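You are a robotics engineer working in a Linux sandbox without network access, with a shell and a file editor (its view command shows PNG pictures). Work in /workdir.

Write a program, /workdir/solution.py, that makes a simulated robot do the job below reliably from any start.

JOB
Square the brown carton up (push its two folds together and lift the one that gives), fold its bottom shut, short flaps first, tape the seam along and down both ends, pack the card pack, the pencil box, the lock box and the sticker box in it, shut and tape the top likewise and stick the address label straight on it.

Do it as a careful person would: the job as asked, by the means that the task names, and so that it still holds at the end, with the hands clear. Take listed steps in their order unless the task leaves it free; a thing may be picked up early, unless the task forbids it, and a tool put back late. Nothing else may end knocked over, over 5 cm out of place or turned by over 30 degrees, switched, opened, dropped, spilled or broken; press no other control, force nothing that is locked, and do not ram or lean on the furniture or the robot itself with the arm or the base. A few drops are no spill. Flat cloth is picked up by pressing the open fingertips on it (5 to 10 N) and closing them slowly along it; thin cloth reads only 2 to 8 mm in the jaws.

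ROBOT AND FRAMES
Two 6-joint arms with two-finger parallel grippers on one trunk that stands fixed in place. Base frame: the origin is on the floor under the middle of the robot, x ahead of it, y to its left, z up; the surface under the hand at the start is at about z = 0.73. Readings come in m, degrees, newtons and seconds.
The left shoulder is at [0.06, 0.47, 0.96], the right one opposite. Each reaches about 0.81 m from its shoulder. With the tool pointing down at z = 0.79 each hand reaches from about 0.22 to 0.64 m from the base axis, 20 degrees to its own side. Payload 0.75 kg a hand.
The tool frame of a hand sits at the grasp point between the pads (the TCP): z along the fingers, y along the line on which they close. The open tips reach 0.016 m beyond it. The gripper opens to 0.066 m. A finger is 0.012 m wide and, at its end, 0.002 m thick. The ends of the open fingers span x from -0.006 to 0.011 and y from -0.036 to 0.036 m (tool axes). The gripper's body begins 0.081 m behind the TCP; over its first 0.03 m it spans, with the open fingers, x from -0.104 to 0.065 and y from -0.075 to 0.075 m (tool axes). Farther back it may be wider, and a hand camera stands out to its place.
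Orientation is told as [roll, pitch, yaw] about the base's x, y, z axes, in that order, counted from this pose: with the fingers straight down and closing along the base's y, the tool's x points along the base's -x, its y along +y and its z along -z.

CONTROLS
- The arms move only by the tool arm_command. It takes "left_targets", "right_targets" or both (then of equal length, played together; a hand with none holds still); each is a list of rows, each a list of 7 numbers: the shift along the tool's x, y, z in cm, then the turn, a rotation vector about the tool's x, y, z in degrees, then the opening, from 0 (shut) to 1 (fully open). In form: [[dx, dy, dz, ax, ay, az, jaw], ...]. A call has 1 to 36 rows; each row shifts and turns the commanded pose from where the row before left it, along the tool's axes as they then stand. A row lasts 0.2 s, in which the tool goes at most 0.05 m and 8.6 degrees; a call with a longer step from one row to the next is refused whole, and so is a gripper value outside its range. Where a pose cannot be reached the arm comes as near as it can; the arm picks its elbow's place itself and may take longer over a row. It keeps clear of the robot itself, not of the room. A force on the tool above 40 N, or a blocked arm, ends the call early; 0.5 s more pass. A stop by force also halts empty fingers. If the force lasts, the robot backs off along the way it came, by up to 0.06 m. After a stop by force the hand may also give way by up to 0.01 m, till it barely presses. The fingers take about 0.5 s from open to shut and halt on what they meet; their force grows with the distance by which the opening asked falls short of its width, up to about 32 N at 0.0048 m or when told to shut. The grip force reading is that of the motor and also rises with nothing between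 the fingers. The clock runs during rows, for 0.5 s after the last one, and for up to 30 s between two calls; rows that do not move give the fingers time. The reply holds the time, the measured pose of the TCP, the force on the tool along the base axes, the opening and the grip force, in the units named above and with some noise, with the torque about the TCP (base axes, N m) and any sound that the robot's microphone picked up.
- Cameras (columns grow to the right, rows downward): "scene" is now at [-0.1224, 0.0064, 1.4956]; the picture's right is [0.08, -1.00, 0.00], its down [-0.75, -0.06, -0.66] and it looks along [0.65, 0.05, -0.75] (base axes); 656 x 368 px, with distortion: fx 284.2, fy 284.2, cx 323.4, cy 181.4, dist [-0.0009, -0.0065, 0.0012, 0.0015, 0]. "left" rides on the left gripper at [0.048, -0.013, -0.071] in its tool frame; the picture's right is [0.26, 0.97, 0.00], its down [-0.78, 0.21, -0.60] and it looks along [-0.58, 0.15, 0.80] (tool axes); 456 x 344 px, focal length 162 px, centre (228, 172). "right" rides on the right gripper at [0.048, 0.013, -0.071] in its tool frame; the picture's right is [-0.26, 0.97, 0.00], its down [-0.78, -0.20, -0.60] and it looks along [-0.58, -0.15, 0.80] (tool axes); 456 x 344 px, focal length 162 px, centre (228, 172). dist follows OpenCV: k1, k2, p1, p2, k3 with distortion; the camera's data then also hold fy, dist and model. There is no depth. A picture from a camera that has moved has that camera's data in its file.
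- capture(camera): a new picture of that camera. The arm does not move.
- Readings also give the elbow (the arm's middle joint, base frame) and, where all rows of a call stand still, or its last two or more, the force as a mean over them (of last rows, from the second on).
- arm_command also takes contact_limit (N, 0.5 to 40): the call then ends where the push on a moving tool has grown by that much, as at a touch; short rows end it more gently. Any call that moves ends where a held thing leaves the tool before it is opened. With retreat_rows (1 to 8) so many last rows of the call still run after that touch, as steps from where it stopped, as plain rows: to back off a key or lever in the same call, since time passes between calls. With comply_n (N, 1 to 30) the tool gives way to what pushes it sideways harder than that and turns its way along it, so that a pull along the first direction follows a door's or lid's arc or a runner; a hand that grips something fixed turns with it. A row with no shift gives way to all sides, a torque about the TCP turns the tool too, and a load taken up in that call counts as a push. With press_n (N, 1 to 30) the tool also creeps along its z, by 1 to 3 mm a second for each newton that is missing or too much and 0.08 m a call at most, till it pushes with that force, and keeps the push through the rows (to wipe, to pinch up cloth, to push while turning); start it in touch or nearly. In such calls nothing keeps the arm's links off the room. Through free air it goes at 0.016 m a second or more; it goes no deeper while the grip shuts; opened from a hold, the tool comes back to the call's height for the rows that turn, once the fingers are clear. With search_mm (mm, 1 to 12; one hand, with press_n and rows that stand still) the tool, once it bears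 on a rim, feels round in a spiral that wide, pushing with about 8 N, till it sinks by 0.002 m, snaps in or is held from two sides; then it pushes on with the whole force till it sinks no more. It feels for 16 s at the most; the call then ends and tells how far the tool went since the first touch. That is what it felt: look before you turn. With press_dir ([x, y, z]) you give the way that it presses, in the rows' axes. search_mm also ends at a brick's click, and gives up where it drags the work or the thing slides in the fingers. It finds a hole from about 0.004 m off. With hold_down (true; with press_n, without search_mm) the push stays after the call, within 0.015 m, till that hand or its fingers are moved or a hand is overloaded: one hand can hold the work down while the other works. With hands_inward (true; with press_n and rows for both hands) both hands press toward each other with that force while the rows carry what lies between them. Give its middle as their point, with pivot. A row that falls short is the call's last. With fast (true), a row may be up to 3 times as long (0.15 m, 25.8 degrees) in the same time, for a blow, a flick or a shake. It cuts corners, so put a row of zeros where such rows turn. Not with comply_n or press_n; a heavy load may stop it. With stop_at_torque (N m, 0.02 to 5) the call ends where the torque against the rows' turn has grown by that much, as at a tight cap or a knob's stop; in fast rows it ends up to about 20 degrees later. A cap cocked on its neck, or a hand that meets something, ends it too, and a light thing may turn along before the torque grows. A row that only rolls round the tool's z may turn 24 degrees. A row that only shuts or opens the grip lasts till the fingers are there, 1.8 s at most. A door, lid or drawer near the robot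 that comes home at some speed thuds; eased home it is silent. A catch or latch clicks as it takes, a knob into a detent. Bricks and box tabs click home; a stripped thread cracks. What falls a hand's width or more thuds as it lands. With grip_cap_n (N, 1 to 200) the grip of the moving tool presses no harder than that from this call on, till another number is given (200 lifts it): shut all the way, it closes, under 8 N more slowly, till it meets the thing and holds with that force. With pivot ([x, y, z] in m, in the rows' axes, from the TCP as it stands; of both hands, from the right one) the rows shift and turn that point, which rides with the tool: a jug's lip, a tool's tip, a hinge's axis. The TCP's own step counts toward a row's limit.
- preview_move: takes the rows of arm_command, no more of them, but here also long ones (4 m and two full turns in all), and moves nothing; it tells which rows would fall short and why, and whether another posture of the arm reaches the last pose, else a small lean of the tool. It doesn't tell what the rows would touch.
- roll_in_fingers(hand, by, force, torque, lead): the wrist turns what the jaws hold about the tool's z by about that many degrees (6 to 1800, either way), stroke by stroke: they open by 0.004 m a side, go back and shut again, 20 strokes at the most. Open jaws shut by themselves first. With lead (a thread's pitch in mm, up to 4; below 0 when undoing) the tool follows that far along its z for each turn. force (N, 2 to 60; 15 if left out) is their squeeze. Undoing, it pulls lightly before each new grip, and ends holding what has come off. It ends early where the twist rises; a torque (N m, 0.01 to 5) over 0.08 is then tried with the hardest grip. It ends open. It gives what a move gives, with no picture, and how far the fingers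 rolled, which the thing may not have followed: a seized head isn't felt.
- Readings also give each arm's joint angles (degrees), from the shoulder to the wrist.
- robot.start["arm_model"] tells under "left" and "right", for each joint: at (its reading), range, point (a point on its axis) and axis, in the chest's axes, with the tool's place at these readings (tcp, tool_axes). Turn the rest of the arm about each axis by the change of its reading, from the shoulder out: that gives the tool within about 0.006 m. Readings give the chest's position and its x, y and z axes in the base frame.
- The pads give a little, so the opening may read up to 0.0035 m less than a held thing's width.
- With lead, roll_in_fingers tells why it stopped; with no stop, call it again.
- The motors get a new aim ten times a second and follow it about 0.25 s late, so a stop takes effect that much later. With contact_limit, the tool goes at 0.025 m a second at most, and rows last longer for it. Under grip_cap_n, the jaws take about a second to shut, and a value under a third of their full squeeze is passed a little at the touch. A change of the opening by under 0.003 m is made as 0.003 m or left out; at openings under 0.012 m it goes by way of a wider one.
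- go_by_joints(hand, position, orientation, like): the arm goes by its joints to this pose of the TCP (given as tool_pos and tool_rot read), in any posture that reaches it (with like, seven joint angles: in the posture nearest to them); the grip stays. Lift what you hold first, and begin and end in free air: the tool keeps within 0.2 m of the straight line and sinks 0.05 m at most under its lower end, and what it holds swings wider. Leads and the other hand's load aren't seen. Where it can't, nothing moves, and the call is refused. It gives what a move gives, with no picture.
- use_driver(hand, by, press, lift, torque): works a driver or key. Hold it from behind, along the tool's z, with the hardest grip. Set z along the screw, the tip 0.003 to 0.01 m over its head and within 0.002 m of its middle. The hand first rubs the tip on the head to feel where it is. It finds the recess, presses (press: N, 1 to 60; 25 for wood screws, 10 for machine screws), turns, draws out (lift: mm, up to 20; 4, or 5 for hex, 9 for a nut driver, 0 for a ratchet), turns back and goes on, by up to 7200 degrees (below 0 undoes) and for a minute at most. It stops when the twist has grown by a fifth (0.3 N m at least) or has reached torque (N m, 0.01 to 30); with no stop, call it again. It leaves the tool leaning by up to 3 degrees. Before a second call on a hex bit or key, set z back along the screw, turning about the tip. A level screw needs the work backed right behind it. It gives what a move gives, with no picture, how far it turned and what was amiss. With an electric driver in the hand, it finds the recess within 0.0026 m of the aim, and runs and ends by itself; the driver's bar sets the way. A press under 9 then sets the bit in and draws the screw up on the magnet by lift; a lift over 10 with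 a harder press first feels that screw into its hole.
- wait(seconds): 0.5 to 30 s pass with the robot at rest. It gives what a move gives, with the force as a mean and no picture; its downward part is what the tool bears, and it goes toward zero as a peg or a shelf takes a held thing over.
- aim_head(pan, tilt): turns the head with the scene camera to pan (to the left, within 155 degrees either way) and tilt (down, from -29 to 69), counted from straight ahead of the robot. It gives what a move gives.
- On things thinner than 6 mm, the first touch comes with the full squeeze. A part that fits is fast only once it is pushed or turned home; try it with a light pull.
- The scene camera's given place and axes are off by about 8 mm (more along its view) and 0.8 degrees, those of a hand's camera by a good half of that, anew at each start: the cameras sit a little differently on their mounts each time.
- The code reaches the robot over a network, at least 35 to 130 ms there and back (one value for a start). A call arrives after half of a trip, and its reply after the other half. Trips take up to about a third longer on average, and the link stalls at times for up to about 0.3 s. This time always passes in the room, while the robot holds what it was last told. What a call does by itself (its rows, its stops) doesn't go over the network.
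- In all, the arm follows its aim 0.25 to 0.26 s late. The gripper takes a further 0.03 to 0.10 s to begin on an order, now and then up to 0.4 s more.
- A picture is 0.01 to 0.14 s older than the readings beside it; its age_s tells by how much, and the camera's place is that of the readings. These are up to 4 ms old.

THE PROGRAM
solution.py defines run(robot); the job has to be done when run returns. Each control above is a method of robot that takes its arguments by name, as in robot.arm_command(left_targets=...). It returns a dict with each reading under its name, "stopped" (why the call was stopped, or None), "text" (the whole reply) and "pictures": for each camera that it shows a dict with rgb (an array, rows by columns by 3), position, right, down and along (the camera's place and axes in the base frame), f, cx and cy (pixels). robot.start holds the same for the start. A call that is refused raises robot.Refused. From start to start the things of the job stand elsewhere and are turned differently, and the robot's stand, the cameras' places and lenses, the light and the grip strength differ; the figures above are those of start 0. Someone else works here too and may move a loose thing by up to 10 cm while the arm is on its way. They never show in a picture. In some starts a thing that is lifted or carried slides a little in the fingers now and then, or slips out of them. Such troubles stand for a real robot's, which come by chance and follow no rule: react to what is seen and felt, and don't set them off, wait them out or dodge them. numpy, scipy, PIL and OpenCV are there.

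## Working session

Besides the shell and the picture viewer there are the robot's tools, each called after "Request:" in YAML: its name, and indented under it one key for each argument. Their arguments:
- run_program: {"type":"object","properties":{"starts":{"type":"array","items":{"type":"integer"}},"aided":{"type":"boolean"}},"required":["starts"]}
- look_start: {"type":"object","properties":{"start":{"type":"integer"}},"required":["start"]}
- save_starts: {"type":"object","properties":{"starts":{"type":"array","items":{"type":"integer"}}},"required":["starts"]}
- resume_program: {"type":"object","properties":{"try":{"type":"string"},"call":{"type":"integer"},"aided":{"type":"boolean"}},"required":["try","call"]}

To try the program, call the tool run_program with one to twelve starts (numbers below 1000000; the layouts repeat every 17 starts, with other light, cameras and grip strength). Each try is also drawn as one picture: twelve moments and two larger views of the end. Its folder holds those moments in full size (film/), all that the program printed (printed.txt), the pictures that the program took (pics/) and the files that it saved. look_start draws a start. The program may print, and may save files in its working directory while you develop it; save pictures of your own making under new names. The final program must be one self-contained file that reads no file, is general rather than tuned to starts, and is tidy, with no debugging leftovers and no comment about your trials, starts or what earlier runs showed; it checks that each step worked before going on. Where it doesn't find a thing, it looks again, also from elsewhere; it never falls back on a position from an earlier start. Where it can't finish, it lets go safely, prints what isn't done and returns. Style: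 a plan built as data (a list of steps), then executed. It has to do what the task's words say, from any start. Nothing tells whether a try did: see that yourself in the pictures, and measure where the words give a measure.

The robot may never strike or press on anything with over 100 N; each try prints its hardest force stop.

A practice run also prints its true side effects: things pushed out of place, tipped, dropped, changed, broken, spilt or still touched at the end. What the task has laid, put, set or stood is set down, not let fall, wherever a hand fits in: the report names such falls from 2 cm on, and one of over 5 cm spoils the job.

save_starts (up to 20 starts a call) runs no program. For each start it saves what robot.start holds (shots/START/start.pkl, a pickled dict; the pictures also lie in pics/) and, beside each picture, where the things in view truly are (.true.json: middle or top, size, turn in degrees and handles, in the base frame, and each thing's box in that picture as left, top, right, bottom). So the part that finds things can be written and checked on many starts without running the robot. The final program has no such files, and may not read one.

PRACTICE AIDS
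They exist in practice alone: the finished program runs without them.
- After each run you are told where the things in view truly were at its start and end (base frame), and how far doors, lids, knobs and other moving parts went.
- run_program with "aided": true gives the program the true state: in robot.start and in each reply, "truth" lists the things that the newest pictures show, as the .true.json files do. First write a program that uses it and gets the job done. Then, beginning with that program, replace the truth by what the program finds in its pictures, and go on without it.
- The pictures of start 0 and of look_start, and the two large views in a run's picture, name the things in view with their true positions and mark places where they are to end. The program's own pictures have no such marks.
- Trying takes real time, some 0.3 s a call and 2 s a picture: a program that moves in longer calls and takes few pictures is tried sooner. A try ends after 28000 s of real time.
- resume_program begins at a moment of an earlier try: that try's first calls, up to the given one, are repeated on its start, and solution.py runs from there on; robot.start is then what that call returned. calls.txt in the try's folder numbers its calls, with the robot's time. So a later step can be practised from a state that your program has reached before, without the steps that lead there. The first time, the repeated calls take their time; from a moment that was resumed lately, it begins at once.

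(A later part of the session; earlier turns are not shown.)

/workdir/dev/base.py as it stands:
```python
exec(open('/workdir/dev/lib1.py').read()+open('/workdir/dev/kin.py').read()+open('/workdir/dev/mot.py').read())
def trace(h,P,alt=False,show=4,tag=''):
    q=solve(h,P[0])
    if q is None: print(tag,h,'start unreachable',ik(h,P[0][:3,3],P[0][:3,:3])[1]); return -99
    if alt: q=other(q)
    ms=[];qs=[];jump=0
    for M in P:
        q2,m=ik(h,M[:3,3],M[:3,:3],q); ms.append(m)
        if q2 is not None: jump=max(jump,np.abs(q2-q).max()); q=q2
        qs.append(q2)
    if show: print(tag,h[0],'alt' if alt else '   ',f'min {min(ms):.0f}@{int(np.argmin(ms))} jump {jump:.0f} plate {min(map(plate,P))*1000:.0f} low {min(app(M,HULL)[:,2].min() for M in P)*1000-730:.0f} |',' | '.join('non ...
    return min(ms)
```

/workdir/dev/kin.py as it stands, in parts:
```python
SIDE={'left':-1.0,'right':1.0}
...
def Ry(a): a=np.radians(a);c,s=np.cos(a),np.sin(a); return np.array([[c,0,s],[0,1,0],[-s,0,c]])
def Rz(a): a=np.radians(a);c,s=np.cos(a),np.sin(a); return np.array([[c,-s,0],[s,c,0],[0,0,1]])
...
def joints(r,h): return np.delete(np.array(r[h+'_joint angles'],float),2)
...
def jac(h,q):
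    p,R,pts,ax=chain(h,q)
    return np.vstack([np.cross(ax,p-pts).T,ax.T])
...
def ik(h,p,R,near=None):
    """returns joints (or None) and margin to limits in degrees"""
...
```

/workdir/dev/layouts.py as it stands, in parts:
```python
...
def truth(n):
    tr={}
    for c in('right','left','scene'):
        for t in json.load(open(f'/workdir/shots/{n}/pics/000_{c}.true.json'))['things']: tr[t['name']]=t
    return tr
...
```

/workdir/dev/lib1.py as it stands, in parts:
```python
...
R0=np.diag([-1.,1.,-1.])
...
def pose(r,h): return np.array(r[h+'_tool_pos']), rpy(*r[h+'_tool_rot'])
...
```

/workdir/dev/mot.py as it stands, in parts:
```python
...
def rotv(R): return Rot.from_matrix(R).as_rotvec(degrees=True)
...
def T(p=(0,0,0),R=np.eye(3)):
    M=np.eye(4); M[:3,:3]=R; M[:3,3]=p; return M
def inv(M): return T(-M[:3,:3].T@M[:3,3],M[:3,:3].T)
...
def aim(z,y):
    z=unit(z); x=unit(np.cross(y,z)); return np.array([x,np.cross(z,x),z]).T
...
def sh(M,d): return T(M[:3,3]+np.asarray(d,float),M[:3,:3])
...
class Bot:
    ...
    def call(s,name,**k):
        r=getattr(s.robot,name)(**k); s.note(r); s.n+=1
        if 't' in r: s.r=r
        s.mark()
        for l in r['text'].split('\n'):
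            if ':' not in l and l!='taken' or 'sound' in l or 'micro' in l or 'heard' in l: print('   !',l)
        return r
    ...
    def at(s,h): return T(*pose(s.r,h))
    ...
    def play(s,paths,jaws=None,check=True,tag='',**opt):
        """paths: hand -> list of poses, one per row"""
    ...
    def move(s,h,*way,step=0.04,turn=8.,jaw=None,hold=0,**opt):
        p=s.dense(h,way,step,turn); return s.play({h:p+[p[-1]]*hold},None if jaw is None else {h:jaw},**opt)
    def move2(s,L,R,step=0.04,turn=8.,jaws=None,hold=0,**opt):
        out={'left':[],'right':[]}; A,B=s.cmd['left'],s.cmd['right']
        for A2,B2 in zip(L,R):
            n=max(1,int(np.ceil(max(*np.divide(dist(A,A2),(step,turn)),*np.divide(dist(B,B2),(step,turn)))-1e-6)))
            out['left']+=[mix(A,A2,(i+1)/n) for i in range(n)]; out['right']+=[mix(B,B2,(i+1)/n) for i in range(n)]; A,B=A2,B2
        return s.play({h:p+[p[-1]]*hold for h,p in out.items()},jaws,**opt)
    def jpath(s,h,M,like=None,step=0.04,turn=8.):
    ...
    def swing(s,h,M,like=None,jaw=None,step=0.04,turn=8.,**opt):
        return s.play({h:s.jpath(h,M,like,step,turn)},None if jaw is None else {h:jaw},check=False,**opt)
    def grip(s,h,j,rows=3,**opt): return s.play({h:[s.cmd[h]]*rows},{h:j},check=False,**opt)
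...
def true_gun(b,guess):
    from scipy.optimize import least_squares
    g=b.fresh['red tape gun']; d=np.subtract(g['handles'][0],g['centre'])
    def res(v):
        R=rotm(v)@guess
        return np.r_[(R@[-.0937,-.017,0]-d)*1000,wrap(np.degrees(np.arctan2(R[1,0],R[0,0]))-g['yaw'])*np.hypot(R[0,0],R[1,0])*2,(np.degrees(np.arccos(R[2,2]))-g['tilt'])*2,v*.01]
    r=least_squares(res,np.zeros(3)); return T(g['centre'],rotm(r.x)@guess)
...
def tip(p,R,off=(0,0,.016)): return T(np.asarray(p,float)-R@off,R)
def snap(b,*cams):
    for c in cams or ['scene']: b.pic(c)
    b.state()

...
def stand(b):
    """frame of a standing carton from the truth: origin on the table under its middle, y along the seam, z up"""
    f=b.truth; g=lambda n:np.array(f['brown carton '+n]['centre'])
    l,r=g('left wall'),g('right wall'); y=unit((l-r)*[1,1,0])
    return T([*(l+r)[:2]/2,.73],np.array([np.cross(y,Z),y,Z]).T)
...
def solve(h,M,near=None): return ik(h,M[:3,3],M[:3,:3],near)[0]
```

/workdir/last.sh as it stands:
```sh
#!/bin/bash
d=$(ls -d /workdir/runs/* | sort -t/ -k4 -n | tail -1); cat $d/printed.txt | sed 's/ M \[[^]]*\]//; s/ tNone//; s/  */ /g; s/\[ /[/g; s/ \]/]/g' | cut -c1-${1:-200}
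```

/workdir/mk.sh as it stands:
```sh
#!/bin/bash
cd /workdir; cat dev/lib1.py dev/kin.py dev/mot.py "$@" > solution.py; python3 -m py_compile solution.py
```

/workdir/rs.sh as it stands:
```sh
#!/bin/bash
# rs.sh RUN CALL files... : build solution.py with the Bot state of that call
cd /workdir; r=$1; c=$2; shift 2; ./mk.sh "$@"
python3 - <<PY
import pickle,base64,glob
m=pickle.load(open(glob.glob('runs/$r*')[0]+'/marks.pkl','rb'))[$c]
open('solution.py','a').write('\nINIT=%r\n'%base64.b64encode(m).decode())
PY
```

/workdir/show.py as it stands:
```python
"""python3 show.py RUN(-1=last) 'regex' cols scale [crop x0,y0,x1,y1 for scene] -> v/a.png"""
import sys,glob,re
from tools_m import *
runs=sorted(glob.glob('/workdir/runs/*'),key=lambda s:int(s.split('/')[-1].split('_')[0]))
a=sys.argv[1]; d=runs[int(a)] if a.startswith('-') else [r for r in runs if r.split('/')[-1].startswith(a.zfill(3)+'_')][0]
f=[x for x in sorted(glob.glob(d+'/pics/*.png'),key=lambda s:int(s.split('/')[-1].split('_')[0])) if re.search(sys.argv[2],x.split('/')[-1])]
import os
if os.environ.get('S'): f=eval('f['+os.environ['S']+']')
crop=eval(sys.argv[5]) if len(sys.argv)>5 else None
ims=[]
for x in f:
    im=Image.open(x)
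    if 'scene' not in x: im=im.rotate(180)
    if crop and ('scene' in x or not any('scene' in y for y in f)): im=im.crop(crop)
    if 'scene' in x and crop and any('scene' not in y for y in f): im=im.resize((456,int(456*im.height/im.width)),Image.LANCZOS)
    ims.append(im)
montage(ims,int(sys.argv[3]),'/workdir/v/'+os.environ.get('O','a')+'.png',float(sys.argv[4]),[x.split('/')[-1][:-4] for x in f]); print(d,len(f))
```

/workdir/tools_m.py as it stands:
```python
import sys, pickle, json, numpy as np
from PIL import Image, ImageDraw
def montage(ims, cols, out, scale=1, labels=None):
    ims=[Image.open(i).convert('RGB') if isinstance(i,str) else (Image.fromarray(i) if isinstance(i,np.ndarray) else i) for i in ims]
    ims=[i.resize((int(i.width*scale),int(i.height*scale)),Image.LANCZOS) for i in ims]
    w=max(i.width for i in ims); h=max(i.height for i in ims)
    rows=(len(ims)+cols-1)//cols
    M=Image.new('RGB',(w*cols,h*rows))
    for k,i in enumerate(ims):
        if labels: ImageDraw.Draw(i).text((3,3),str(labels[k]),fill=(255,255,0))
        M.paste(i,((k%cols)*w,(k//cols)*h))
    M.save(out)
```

```bash
cd /workdir; cat > dev/e26.py <<'E'
def body(b):
    S=stand(b); hz=.168
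    b.move2([sh(b.cmd['left'],[0,.1,.1])],[sh(b.cmd['right'],[0,-.03,.1])],grip_cap_n=200)
    G=T([-.077,0,.232],Ry(90)@Rz(15)@aim(X,-Z))
    b.swing('right',sh(S@G,[0,-.01,.05]),jaw=1); b.move('right',S@G,step=.012); b.grip('right',0); snap(b)
    E=lambda a:T([.38,-.05,.733],Rz(a))
    b.move('right',sh(S@G,[0,0,.003]),E(35)@G,E(65)@G,sh(E(65)@G,[0,0,-.003]),step=.012,turn=5,tag='turn'); b.grip('right',.6); b.move('right',b.cmd['right']@T([0,0,-.06]),step=.015); 
    b.move('right',sh(b.cmd['right'],[-.05,-.12,0])); snap(b)
    S=stand(b); print('S',S[:3,3],rotv(S[:3,:3]))
    def F(h,al,p,r=.052,off=0,y=0):
        s=-SIDE[h]; R=Ry(90-p)@R0 if s>0 else Ry(p-90)@R0@Rz(180)
        return S@tip(np.array([s*.075,y,hz])+Ry(-s*al)@[s*(.004+off),0,r],R,(-.006*np.clip(al/60,0,1),0,.016))
    b.play({'left':b.jpath('left',F('left',36,35,off=.04,y=.03)),'right':b.jpath('right',F('right',0,35,off=.04))},{'left':.8,'right':.8}); snap(b,'left','scene')
    b.move2([F('left',36,35,y=.03)],[F('right',0,35)],step=.012,tag='in'); snap(b)
    for f0,f1 in((0,.33),(.33,.66),(.66,1)):
        fs=np.linspace(f0,f1,7)[1:]
        b.move2([F('left',36+f*60,35-10*f,y=.03) for f in fs],[F('right',f*96,35) for f in fs],step=.012,tag='fold'); snap(b)
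    snap(b,'left','right')
    L=lambda x,z,p=18:S@tip([x,.03,hz+z],Ry(90-p)@R0,(-.006,0,.016))
    b.move('right',sh(b.cmd['right'],S[:3,:3]@[-.015,0,0]),step=.005)
    b.move('left',L(.02,.008),L(-.02,.008),L(-.02,-.006),step=.005,tag='over'); snap(b,'left','scene')
    b.move('right',sh(b.cmd['right'],[0,-.01,.05]),step=.012); snap(b,'left','scene')
    b.move('right',sh(b.cmd['right'],[0,-.2,.05])); b.call('aim_head',pan=-25,tilt=50); snap(b)
    g=b.truth['red tape gun']; G=T(g['centre'],Rz(g['yaw']))
    H=T([-0.052,-0.017,-0.002],Ry(-20)@R0@Rz(180))
    b.swing('right',sh(G@H,[0,0,.1]),jaw=1,tag='over'); b.move('right',G@H,step=.012,tag='down'); b.grip('right',0,tag='grip'); snap(b,'right','scene')
    b.move('right',sh(G@H,[.02,0,.1]),sh(G@H,[.03,0,.2]),step=.012,tag='lift'); snap(b,'right','scene')
    H=T([-0.052,-0.017,-0.002],Ry(-50)@R0@Rz(180))
    G=true_gun(b,(b.at('right')@inv(H))[:3,:3]); H=inv(G)@b.at('right'); print('H',H[:3,3],rotv(H[:3,:3]@Rz(180)@R0))
E
./rs.sh 039 168 dev/e26.py
```

```text
(no output)
```

Request:
resume_program:
  try: "039_start12"
  call: 168
  aided: true

```text
start 12: the program ran to its end; ended at 319 s after 41 calls; force stops 0; side effects: parcel gun is still touched; parcel back is still touched; parcel back bottom is still touched; picture: runs/040_start12/film.png
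truly, at the start (base frame, m): card pack middle [0.282, 0.125, 0.742], turned -87.0 degrees; brown carton inside top [0.347, -0.075, 0.808], turned -90.0 degrees; pencil box middle [0.469, 0.301, 0.739], turned 163.0 degrees; lock box middle [0.365, 0.3, 0.746], turned 152.0 degrees; sticker box middle [0.468, 0.176, 0.744], turned 128.0 degrees; address label middle [0.53, 0.16, 0.806], turned -90.0 degrees; brown carton left bottom flap middle [0.307, -0.045, 0.738], turned to 0.0 degrees (shut 90.0, open 0.0); brown carton front bottom flap middle [0.303, -0.075, 0.732], turned to 0.0 degrees (shut 90.0, open 0.0); brown carton left wall middle [0.387, -0.045, 0.738], turned to 2.0 degrees (shut 90.0, open 0.0); brown carton back bottom flap middle [0.303, -0.225, 0.741], turned to 0.0 degrees (shut 90.0, open 0.0); brown carton back wall middle [0.387, -0.225, 0.741], turned to 178.0 degrees (shut 90.0, open 0.0); brown carton left top flap middle [0.467, -0.045, 0.738], turned to 0.0 degrees (shut 90.0, open 0.0); brown carton front top flap middle [0.471, -0.075, 0.732], turned to 0.0 degrees (shut 90.0, open 0.0); label feeder middle [0.583, 0.16, 0.767], turned -90.0 degrees; brown carton back top flap middle [0.471, -0.225, 0.741], turned to 0.0 degrees (shut 90.0, open 0.0)
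truly, at the end (base frame, m): brown carton middle [0.369, -0.085, 0.851], turned -22.0 degrees; card pack middle [0.281, 0.13, 0.742], turned -85.0 degrees; brown carton inside top [0.398, -0.014, 0.891], turned -22.0 degrees; pencil box middle [0.469, 0.301, 0.739], turned 163.0 degrees; lock box middle [0.365, 0.3, 0.746], turned 152.0 degrees; sticker box middle [0.471, 0.181, 0.744], turned 128.0 degrees; address label middle [0.53, 0.16, 0.806], turned -90.0 degrees; brown carton front bottom flap middle [0.369, -0.085, 0.935], turned to 1.5 degrees (shut 90.0, open 0.0); red tape gun middle [0.412, -0.471, 0.932], turned 11.0 degrees; brown carton left bottom flap middle [0.332, 0.014, 0.894], turned to 89.5 degrees (shut 90.0, open 0.0); brown carton back bottom flap middle [0.407, 0.024, 0.902], turned to 82.6 degrees (shut 90.0, open 0.0); brown carton right bottom flap middle [0.458, -0.041, 0.894], turned to 88.9 degrees (shut 90.0, open 0.0); brown carton left wall middle [0.296, 0.027, 0.851], turned to 92.4 degrees (shut 90.0, open 0.0); brown carton right wall middle [0.494, -0.053, 0.851], turned to 92.4 degrees (shut 90.0, open 0.0); brown carton front top flap middle [0.369, -0.084, 0.768], turned to 2.5 degrees (shut 90.0, open 0.0); brown carton left top flap middle [0.295, 0.028, 0.772], turned to -1.2 degrees (shut 90.0, open 0.0)
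truly, parts that move: brown carton left bottom flap turns from 90 (shut) to 0 (open) degrees: 0 at the start, 0 to 123.8 on the way, 89.5 at the end; brown carton front bottom flap turns from 90 (shut) to 0 (open) degrees: 0 at the start, -0.2 to 3.1 on the way, 1.5 at the end; brown carton left wall turns from 90 (shut) to 0 (open) degrees: 2 at the start, 2 to 92.4 on the way, 92.4 at the end; brown carton back bottom flap turns from 90 (shut) to 0 (open) degrees: 0 at the start, -2.8 to 82.6 on the way, 82.6 at the end; brown carton back wall turns from 90 (shut) to 0 (open) degrees: 178 at the start, 87.8 to 178 on the way, 88.6 at the end; brown carton left top flap turns from 90 (shut) to 0 (open) degrees: 0 at the start, -1.3 to 0 on the way, -1.2 at the end; brown carton front top flap turns from 90 (shut) to 0 (open) degrees: 0 at the start, -0.2 to 2.5 on the way, 2.5 at the end; brown carton back top flap turns from 90 (shut) to 0 (open) degrees: 0 at the start, -0.3 to 1.3 on the way, 1 at the end
91] y-22.0 t
#202 310s over r at 360,-494,858 err 2,8,1 F 0,0,3 gap 65.9 q -10,-6,143,21,25,142
#203 313s down r at 362,-496,759 err 4,6,2 F 0,-1,3 gap 65.9 q -10,17,146,103,8,58
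#204 314s grip r at 360,-498,758 err 3,4,1 F -1,-2,1 gap 22.6 q -10,17,146,102,8,60
   TRUE  BBF=83 FBF=2 FTF=2 LBF=90 LW=92 RBF=89 carton[0.369, -0.085, 0.851] y-22.0 t90 inside[0.398, -0.014, 0.891] y-22.0 t
#207 319s lift r at 380,-498,943 err -8,4,-14 F 0,-0,-9 gap 21.8 q -10,-12,129,11,47,154
   TRUE  BBF=83 FBF=2 FTF=2 LBF=90 LW=92 RBF=89 carton[0.369, -0.085, 0.851] y-22.0 t90 gun[0.411, -0.471, 0.932] y11.0 t12 inside[0.398, -0.014, 0.891] y-22.0 t
H [-0.037 -0.02   0.003] [  0.718 -30.375  -0.435]
real 89
```

```bash
cd /workdir; ./last.sh 170; python3 show.py -1 'scene|left|right' 4 1.0 '[190,30,470,250]'
```

```text
#169 265s l at 334,240,1032 err -2,-2,-3 F -0,-0,-3 gap 20.0 q 7,2,127,81,84,-87
#169 265s r at 440,-212,1029 err -2,5,-6 F -1,1,-3 gap 19.6 q 10,12,114,90,70,16
#170 270s r at 294,-51,1011 err -1,-3,-1 F -3,-4,-2 gap 65.9 q 57,16,79,10,74,-42
#171 272s r at 299,-37,968 err 4,1,6 F 0,1,2 gap 65.9 q 57,20,82,10,66,-43
#172 273s r at 298,-36,966 err 2,2,4 F 1,2,6 gap 2.2 q 58,20,82,10,66,-43
 TRUE BBF=36 LBF=87 LW=91 RBF=84 carton[0.303, -0.038, 0.851] y-82.0 t90 inside[0.379, -0.028, 0.891] y-82.0 t
#174 277s turn r at 347,-119,965 err -1,1,3 F -5,-5,1 gap 2.2 q 45,23,77,14,85,-112
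#175 278s r at 347,-118,962 err -1,1,1 F -6,-5,-1 gap 39.2 q 45,24,77,14,85,-112
#176 280s r at 359,-125,1019 err -3,2,-1 F -6,-6,-2 gap 39.2 q 43,23,67,14,96,-112
#177 281s r at 313,-242,1018 err 2,4,-1 F 4,4,1 gap 39.2 q 34,1,98,13,89,-122
 TRUE BBF=36 LBF=87 LW=91 RBF=84 carton[0.343, -0.124, 0.851] y-27.0 t90 inside[0.377, -0.056, 0.891] y-27.0 t
S [0.376 -0.055 0.73] [0. 0. 63.315]
#179 289s l at 389,40,982 err -0,-0,4 F -6,4,-0 gap 52.9 q 35,31,76,58,73,80
#179 289s r at 319,-172,959 err 3,1,-0 F 4,3,1 gap 52.5 q 40,-10,140,99,20,67
 TRUE BBF=36 LBF=87 LW=91 RBF=84 carton[0.343, -0.124, 0.851] y-27.0 t90 inside[0.377, -0.056, 0.891] y-27.0 t
#182 291s in l at 375,11,958 err 0,-0,4 F -2,3,0 gap 52.9 q 39,34,76,59,68,80
#182 291s in r at 334,-140,959 err 0,-3,-0 F -4,-4,-2 gap 52.5 q 43,-4,133,100,17,68
 TRUE BBF=36 LBF=87 LW=91 RBF=84 carton[0.346, -0.12, 0.858] y-26.0 t92 inside[0.381, -0.05, 0.894] y-26.0 t
#184 293s fold l at 373,-2,952 err 4,-1,8 F 1,0,3 gap 52.9 q 40,36,76,63,67,76
#184 293s fold r at 348,-114,956 err 0,-3,-0 F -3,-4,2 gap 52.5 q 45,1,128,100,15,69
 TRUE BBF=43 FBF=3 LBF=88 LW=91 RBF=85 carton[0.367, -0.097, 0.853] y-24.0 t90 inside[0.398, -0.026, 0.892] y-24.0 t
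#186 295s fold l at 372,-10,939 err 7,-1,11 F 3,0,5 gap 52.9 q 40,38,77,69,67,72
#186 295s fold r at 358,-96,939 err 1,-5,0 F -3,-6,2 gap 52.5 q 46,7,124,109,15,60
 TRUE BBF=60 FBF=2 LBF=88 LW=91 RBF=87 carton[0.386, -0.079, 0.865] y-19.0 t95 inside[0.411, -0.003, 0.898] y-19.0 t
#188 297s fold l at 369,-14,921 err 5,-4,12 F 2,0,6 gap 52.9 q 40,41,78,73,67,67
#188 297s fold r at 364,-89,911 err 3,-5,1 F -2,-5,2 gap 52.2 q 46,12,124,126,16,43
 TRUE BBF=72 FBF=2 LBF=89 LW=91 RBF=88 carton[0.399, -0.061, 0.851] y-13.0 t90 inside[0.416, 0.014, 0.891] y-13.0 t
 TRUE BBF=72 FBF=2 LBF=89 LW=91 RBF=88 carton[0.399, -0.061, 0.851] y-13.0 t90 inside[0.416, 0.014, 0.891] y-13.0 t
#192 299s r at 355,-94,908 err 1,4,-3 F 4,5,-2 gap 52.5 q 46,11,126,126,18,42
#193 302s over l at 369,-38,917 err 24,10,14 F -2,11,11 gap 53.3 q 41,44,76,83,67,62
 TRUE BBF=79 FBF=2 LBF=89 LW=92 RBF=89 carton[0.386, -0.076, 0.851] y-19.0 t90 inside[0.41, -0.003, 0.891] y-19.0 t
#196 304s r at 349,-107,952 err -5,0,-8 F 0,-0,-2 gap 52.5 q 45,3,126,96,15,73
 TRUE BBF=82 FBF=2 FTF=2 LBF=90 LW=92 RBF=89 carton[0.37, -0.084, 0.851] y-22.0 t90 inside[0.398, -0.013, 0.891] y-22.0 t
#199 306s r at 355,-306,1011 err 1,1,0 F 4,1,0 gap 52.5 q 4,-20,137,67,51,80
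 TRUE BBF=82 FBF=2 FTF=2 LBF=90 LW=92 RBF=89 carton[0.369, -0.085, 0.851] y-22.0 t90 inside[0.398, -0.013, 0.891] y-22.0 t
#202 310s over r at 360,-494,858 err 2,8,1 F 0,0,3 gap 65.9 q -10,-6,143,21,25,142
#203 313s down r at 362,-496,759 err 4,6,2 F 0,-1,3 gap 65.9 q -10,17,146,103,8,58
#204 314s grip r at 360,-498,758 err 3,4,1 F -1,-2,1 gap 22.6 q -10,17,146,102,8,60
 TRUE BBF=83 FBF=2 FTF=2 LBF=90 LW=92 RBF=89 carton[0.369, -0.085, 0.851] y-22.0 t90 inside[0.398, -0.014, 0.891] y-22.0 t
#207 319s lift r at 380,-498,943 err -8,4,-14 F 0,-0,-9 gap 21.8 q -10,-12,129,11,47,154
 TRUE BBF=83 FBF=2 FTF=2 LBF=90 LW=92 RBF=89 carton[0.369, -0.085, 0.851] y-22.0 t90 gun[0.411, -0.471, 0.932] y11.0 t12 inside[0.398, -0.014, 0.891] y-22.0 t
H [-0.037 -0.02 0.003] [0.718 -30.375 -0.435]
real 89 
/workdir/runs/040_start12 20
```

View /workdir/v/a.png

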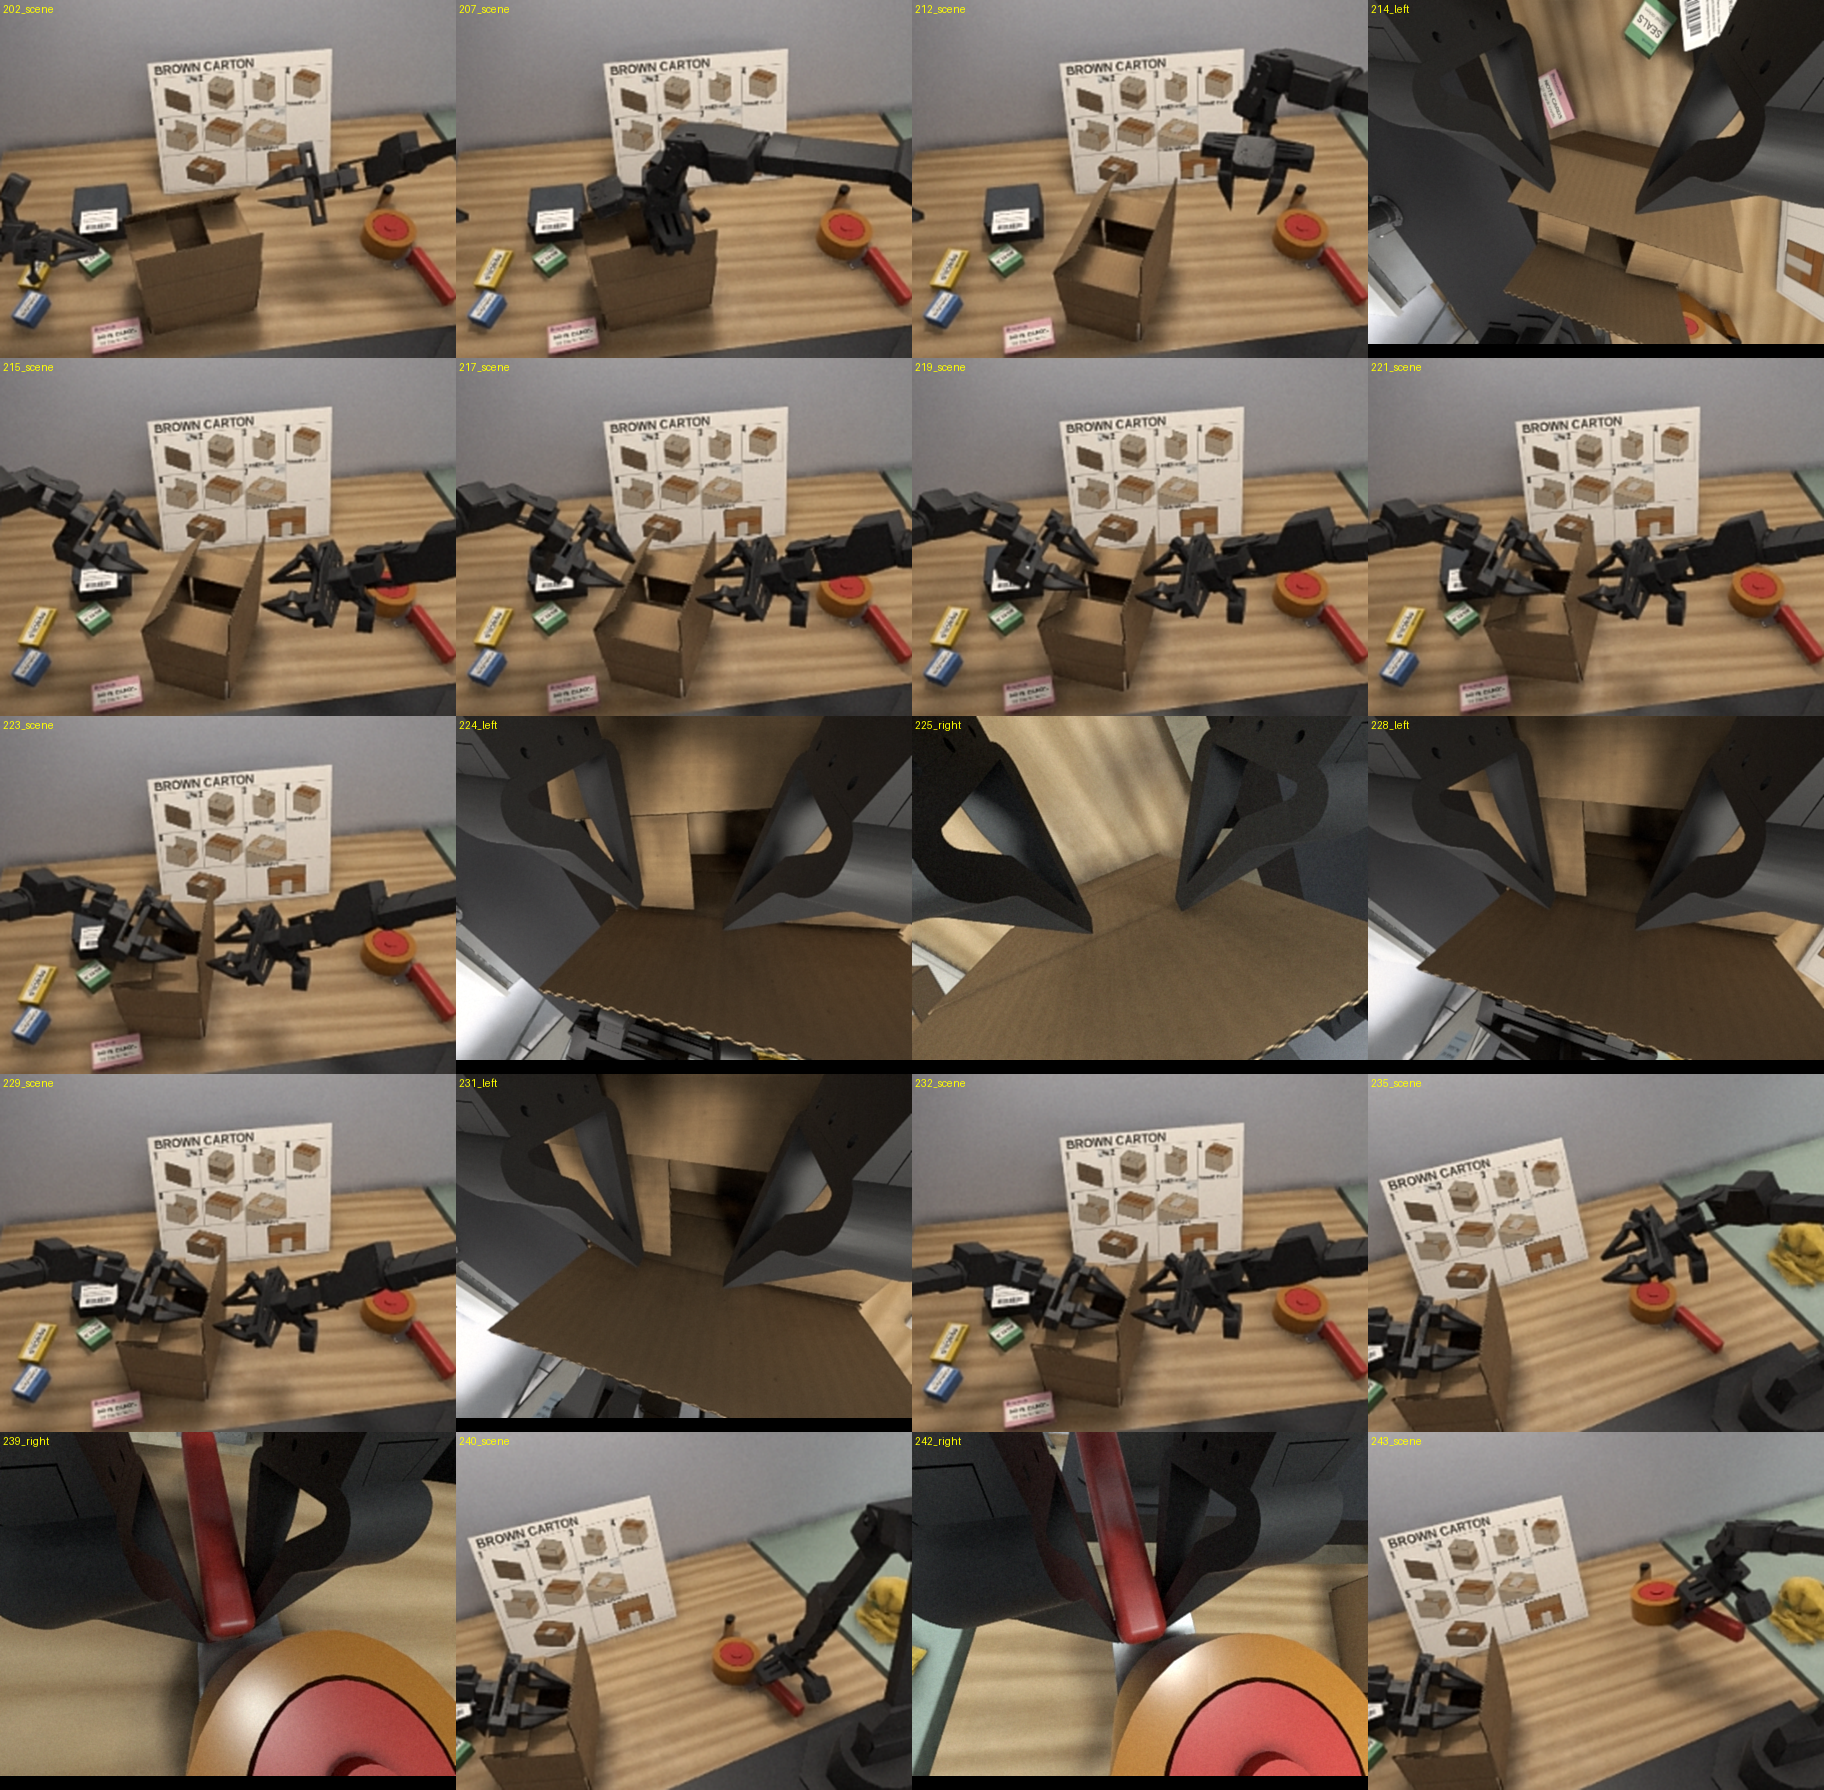

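```bash
cd /workdir; cat dev/an_kp.py; python3 dev/an_kp.py 2>&1 | tail -20; cat dev/an_fric.py
```

```text
exec(open('dev/lib1.py').read()); exec(open('dev/kin.py').read())
import sys
np.set_printoptions(precision=2,suppress=True,linewidth=190)
def data(run,stop=True):
    L=pickle.load(open('runs/'+run+'/log.pkl','rb'))
    st=L[0][2]; cmd={h:list(pose(st,h)) for h in SIDE}; D={h:[] for h in SIDE}
    for n,k,r in L[1:]:
        if n!='arm_command': continue
        if r['stopped']: break
        for h in SIDE:
            if h+'_targets' not in k: continue
            for row in k[h+'_targets']:
                cmd[h][0]=cmd[h][0]+cmd[h][1]@np.array(row[:3])/100; cmd[h][1]=cmd[h][1]@Rot.from_rotvec(row[3:6],degrees=True).as_matrix()
            q=joints(r,h); qc,m=ik(h,*cmd[h],q)
            tau=jac(h,q).T@np.r_[r[h+'_ft_force'],r[h+'_moment']]
            if np.abs(q-qc).max()<5: D[h].append((q-qc,tau))
    return D
for run in('009_start3','009_start12','008_start12'):
    D=data(run)
    for h in SIDE:
        if len(D[h])<5: continue
        dq=np.array([d[0] for d in D[h]]); t=np.array([d[1] for d in D[h]]); o=[]
        for j in range(6):
            A=np.c_[t[:,j],np.ones(len(t))]; c=np.linalg.lstsq(A,dq[:,j],rcond=None)[0]; o.append((*c,np.std(A@c-dq[:,j]),dq[:,j].std()))
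        print(run,h); print(np.array(o).T)
009_start3 right
[[ 0.01  0.32  0.32 -0.05 -0.08  4.14]
 [ 0.04  0.1  -0.14  0.1   0.17  0.03]
 [ 0.33  0.57  0.36  0.28  0.3   0.33]
 [ 0.33  0.6   0.6   0.28  0.31  0.4 ]]
009_start12 left
[[ 0.13  0.41  0.3  -0.2  -0.07  5.86]
 [ 0.07  0.4  -0.31 -0.03  0.24  0.14]
 [ 0.3   0.58  0.32  0.3   0.29  0.34]
 [ 0.31  0.64  0.55  0.31  0.3   0.52]]
009_start12 right
[[ 0.    0.38  0.31  0.02  0.    3.86]
 [ 0.06  0.04 -0.01  0.52 -0.01 -0.05]
 [ 0.33  0.56  0.38  0.24  0.31  0.34]
 [ 0.33  0.61  0.61  0.24  0.31  0.41]]
008_start12 right
[[ 0.96  0.34  0.2   0.44  0.22  3.8 ]
 [ 0.32  0.43 -0.17  0.52  0.44 -0.22]
 [ 0.22  0.33  0.11  0.23  0.25  0.16]
 [ 0.6   1.02  0.25  0.25  0.34  0.34]]
exec(open('dev/lib1.py').read()); exec(open('dev/kin.py').read())
import sys
np.set_printoptions(precision=1,suppress=True,linewidth=190)
L=pickle.load(open(sys.argv[1]+'/log.pkl','rb'))
st=L[0][2]; cmd={h:list(pose(st,h)) for h in SIDE}; qp={h:joints(st,h) for h in SIDE}
for n,k,r in L[1:]:
    if n!='arm_command': continue
    for h in SIDE:
        if h+'_targets' not in k: continue
        for row in k[h+'_targets']:
            cmd[h][0]=cmd[h][0]+cmd[h][1]@np.array(row[:3])/100; cmd[h][1]=cmd[h][1]@Rot.from_rotvec(row[3:6],degrees=True).as_matrix()
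        q=joints(r,h); qc,m=ik(h,*cmd[h],q); p,R=pose(r,h)
        print(h[0],r['t'],'meas-cmd',(p-cmd[h][0])*1000,'dq',q-qc,'moved',q-qp[h],'fk',(fk(h,q)[0]-p)*1000, 'S' if r['stopped'] else ''); qp[h]=qc
```

```bash
cd /workdir; cat > dev/an_kp2.py <<'E'
exec(open('/workdir/dev/base.py').read())
import glob
D=[]
for run in sorted(glob.glob('runs/0[2-4]*')):
    try: L=pickle.load(open(run+'/log.pkl','rb')); M=pickle.load(open(run+'/marks.pkl','rb'))
    except Exception: continue
    n0=min(M)-1; ok={h:True for h in SIDE}
    for i,(n,k,r) in enumerate(L[1:]):
        if n!='arm_command' or n0+i+1 not in M: continue
        if r['stopped']: break
        cmd=pickle.loads(M[n0+i+1])['cmd']
        for h in SIDE:
            if h+'_targets' not in k: continue
            q=joints(r,h); qc=solve(h,cmd[h],q); qm=solve(h,T(*pose(r,h)),q)
            if qc is None or qm is None or abs(q[4])<25: continue
            tau=jac(h,q).T@np.r_[r[h+'_ft_force'],r[h+'_moment']]
            if np.abs(qm-qc).max()<8: D.append((qm-qc,tau,q-qm))
dq,t,e=(np.array(x) for x in zip(*D)); print(len(dq),'joint reading - ik(tool)',e.std(0))
import matplotlib; matplotlib.use('Agg'); import matplotlib.pyplot as plt
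f,a=plt.subplots(2,3,figsize=(15,8))
for j in range(6): a.flat[j].plot(t[:,j],dq[:,j],'.',ms=3); a.flat[j].grid()
f.savefig('v/a.png',dpi=80)
E
python3 dev/an_kp2.py
```

```text
340 joint reading - ik(tool) [0.035 0.044 0.06  0.083 0.064 0.074]Traceback (most recent call last):
  File "/workdir/dev/an_kp2.py", line 19, in <module>
    import matplotlib; matplotlib.use('Agg'); import matplotlib.pyplot as plt
    ^^^^^^^^^^^^^^^^^
ModuleNotFoundError: No module named 'matplotlib'
```

View /workdir/v/a.png

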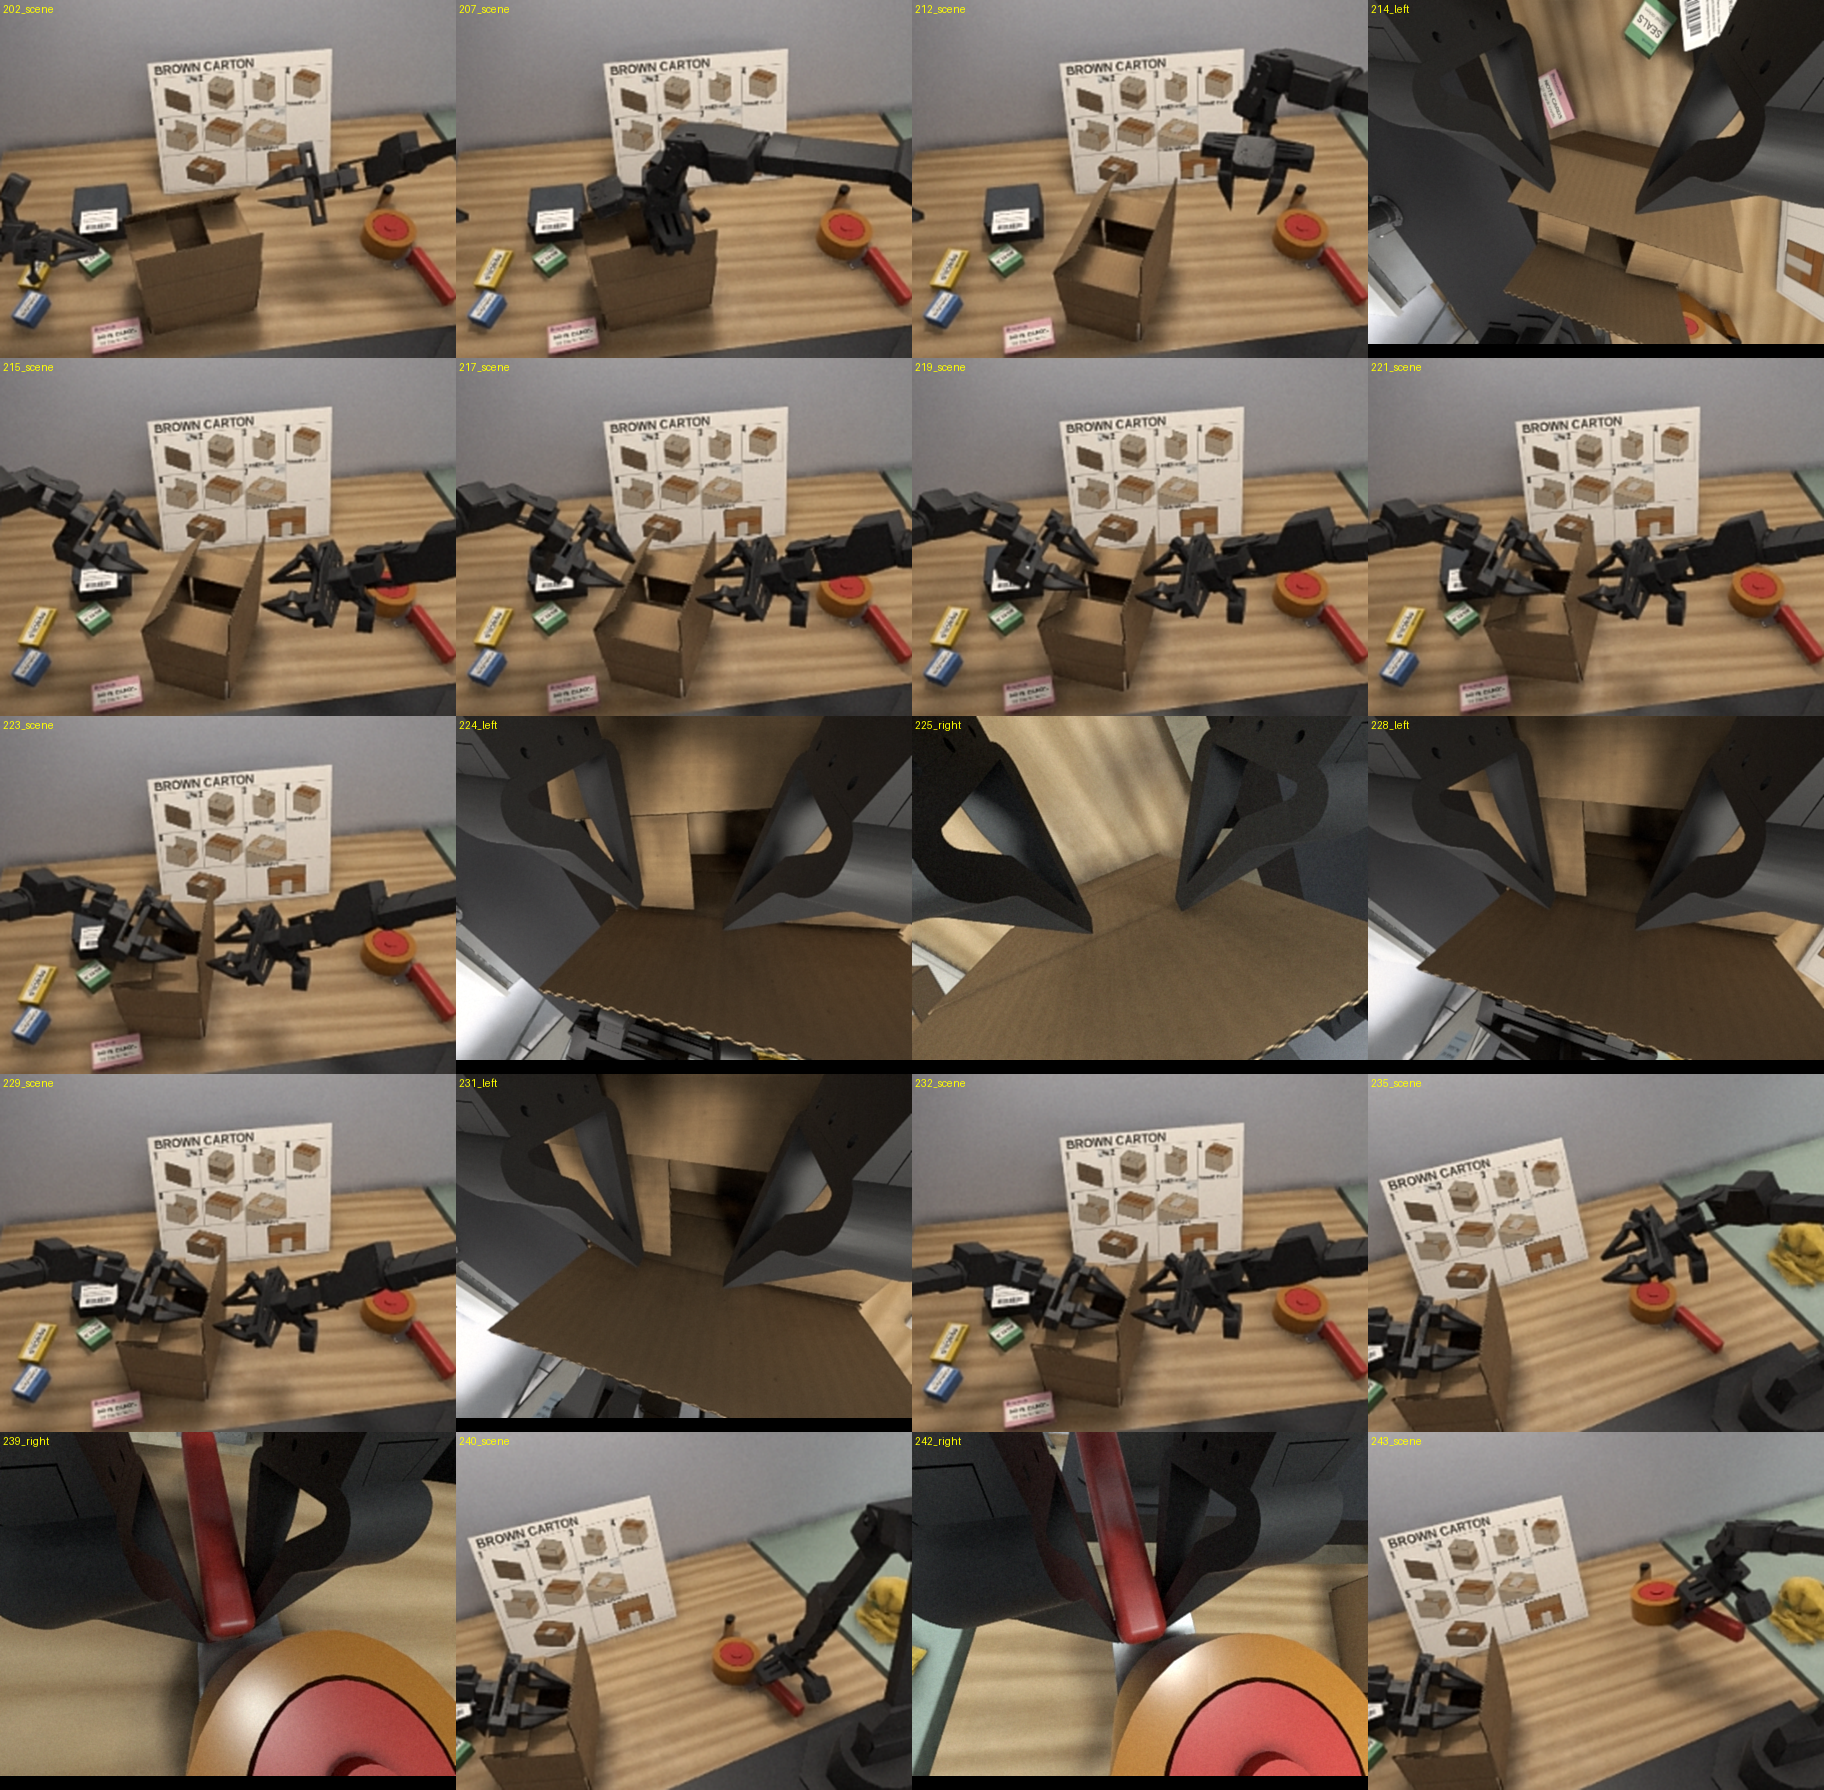

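```bash
cd /workdir; head -18 dev/an_kp2.py > /tmp/x.py; cat >> /tmp/x.py <<'E'
for j in range(6):
    A=np.c_[t[:,j],np.ones(len(t))]; c=np.linalg.lstsq(A,dq[:,j],rcond=None)[0]; print(j,c,'res',np.std(A@c-dq[:,j]).round(2),'sd',dq[:,j].std().round(2),'tau range',t[:,j].min().round(1),t[:,j].max().round(1))
    o=np.argsort(t[:,j]); print('   ',[(round(t[k,j],1),round(dq[k,j],1)) for k in o[[0,1,2,4,8,30,100,170,240,310,-9,-5,-3,-2,-1]]].__repr__().replace('np.float64',''))
E
cp /tmp/x.py dev/an_kp2.py; python3 dev/an_kp2.py
```

```text
340 joint reading - ik(tool) [0.035 0.044 0.06  0.083 0.064 0.074]
0 [ 0.524 -0.204] res 0.86 sd 1.08 tau range -9.2 1.8
    [((-9.2), (-6.2)), ((-7.2), (-5.1)), ((-7.0), (-4.3)), ((-4.7), (-3.6)), ((-3.5), (-1.7)), ((-1.4), (-0.7)), ((-0.5), (-0.7)), ((-0.0), (-0.5)), ((0.3), (-0.8)), ((1.0), (-0.4)), ((1.4), (1.0)), ((1.6), (0.1)), ((1.6), (0.7)), ((1.7), (0.8)), ((1.8), (0.2))]
1 [0.21  0.021] res 1.03 sd 1.15 tau range -16.9 8.1
    [((-16.9), (-2.3)), ((-11.7), (-3.3)), ((-11.0), (-2.0)), ((-8.7), (-1.3)), ((-7.0), (-1.3)), ((-3.8), (0.1)), ((-1.0), (-0.2)), ((-0.2), (-0.3)), ((0.5), (1.1)), ((1.5), (1.1)), ((2.4), (1.0)), ((3.2), (0.1)), ((4.8), (1.7)), ((5.0), (1.6)), ((8.1), (2.2))]
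2 [0.305 0.003] res 0.95 sd 1.15 tau range -13.0 8.2
    [((-13.0), (-4.6)), ((-8.4), (-2.3)), ((-6.2), (-2.2)), ((-5.1), (-1.6)), ((-4.3), (-1.4)), ((-2.8), (-0.7)), ((-0.9), (-0.4)), ((0.1), (-0.1)), ((1.1), (0.1)), ((2.2), (0.5)), ((3.0), (-0.1)), ((4.1), (1.1)), ((5.3), (1.2)), ((5.5), (1.5)), ((8.2), (2.1))]
3 [0.665 0.116] res 0.89 sd 0.95 tau range -2.7 2.2
    [((-2.7), (-2.2)), ((-2.0), (-1.8)), ((-2.0), (-2.5)), ((-1.8), (-1.8)), ((-1.2), (-1.0)), ((-0.5), (-0.3)), ((-0.3), (-1.1)), ((-0.0), (0.1)), ((0.2), (-0.9)), ((0.5), (1.4)), ((0.7), (0.8)), ((0.8), (1.0)), ((1.0), (-0.2)), ((1.3), (0.5)), ((2.2), (2.3))]
4 [0.201 0.002] res 0.65 sd 0.69 tau range -4.9 4.0
    [((-4.9), (-0.6)), ((-2.8), (-2.1)), ((-2.2), (-0.0)), ((-1.8), (0.2)), ((-1.6), (-0.2)), ((-1.3), (0.2)), ((-0.5), (0.6)), ((0.1), (-0.3)), ((0.7), (0.3)), ((1.7), (0.8)), ((2.5), (-0.9)), ((2.5), (0.8)), ((2.8), (0.7)), ((2.9), (0.9)), ((4.0), (2.4))]
5 [2.114 0.102] res 0.61 sd 0.66 tau range -0.6 1.1
    [((-0.6), (0.2)), ((-0.5), (-0.3)), ((-0.4), (-0.1)), ((-0.3), (-0.3)), ((-0.3), (-0.3)), ((-0.1), (0.5)), ((-0.1), (-0.0)), ((-0.0), (0.4)), ((0.1), (0.1)), ((0.1), (0.5)), ((0.1), (0.8)), ((0.3), (1.1)), ((0.3), (0.7)), ((0.4), (1.2)), ((1.1), (2.9))]
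```

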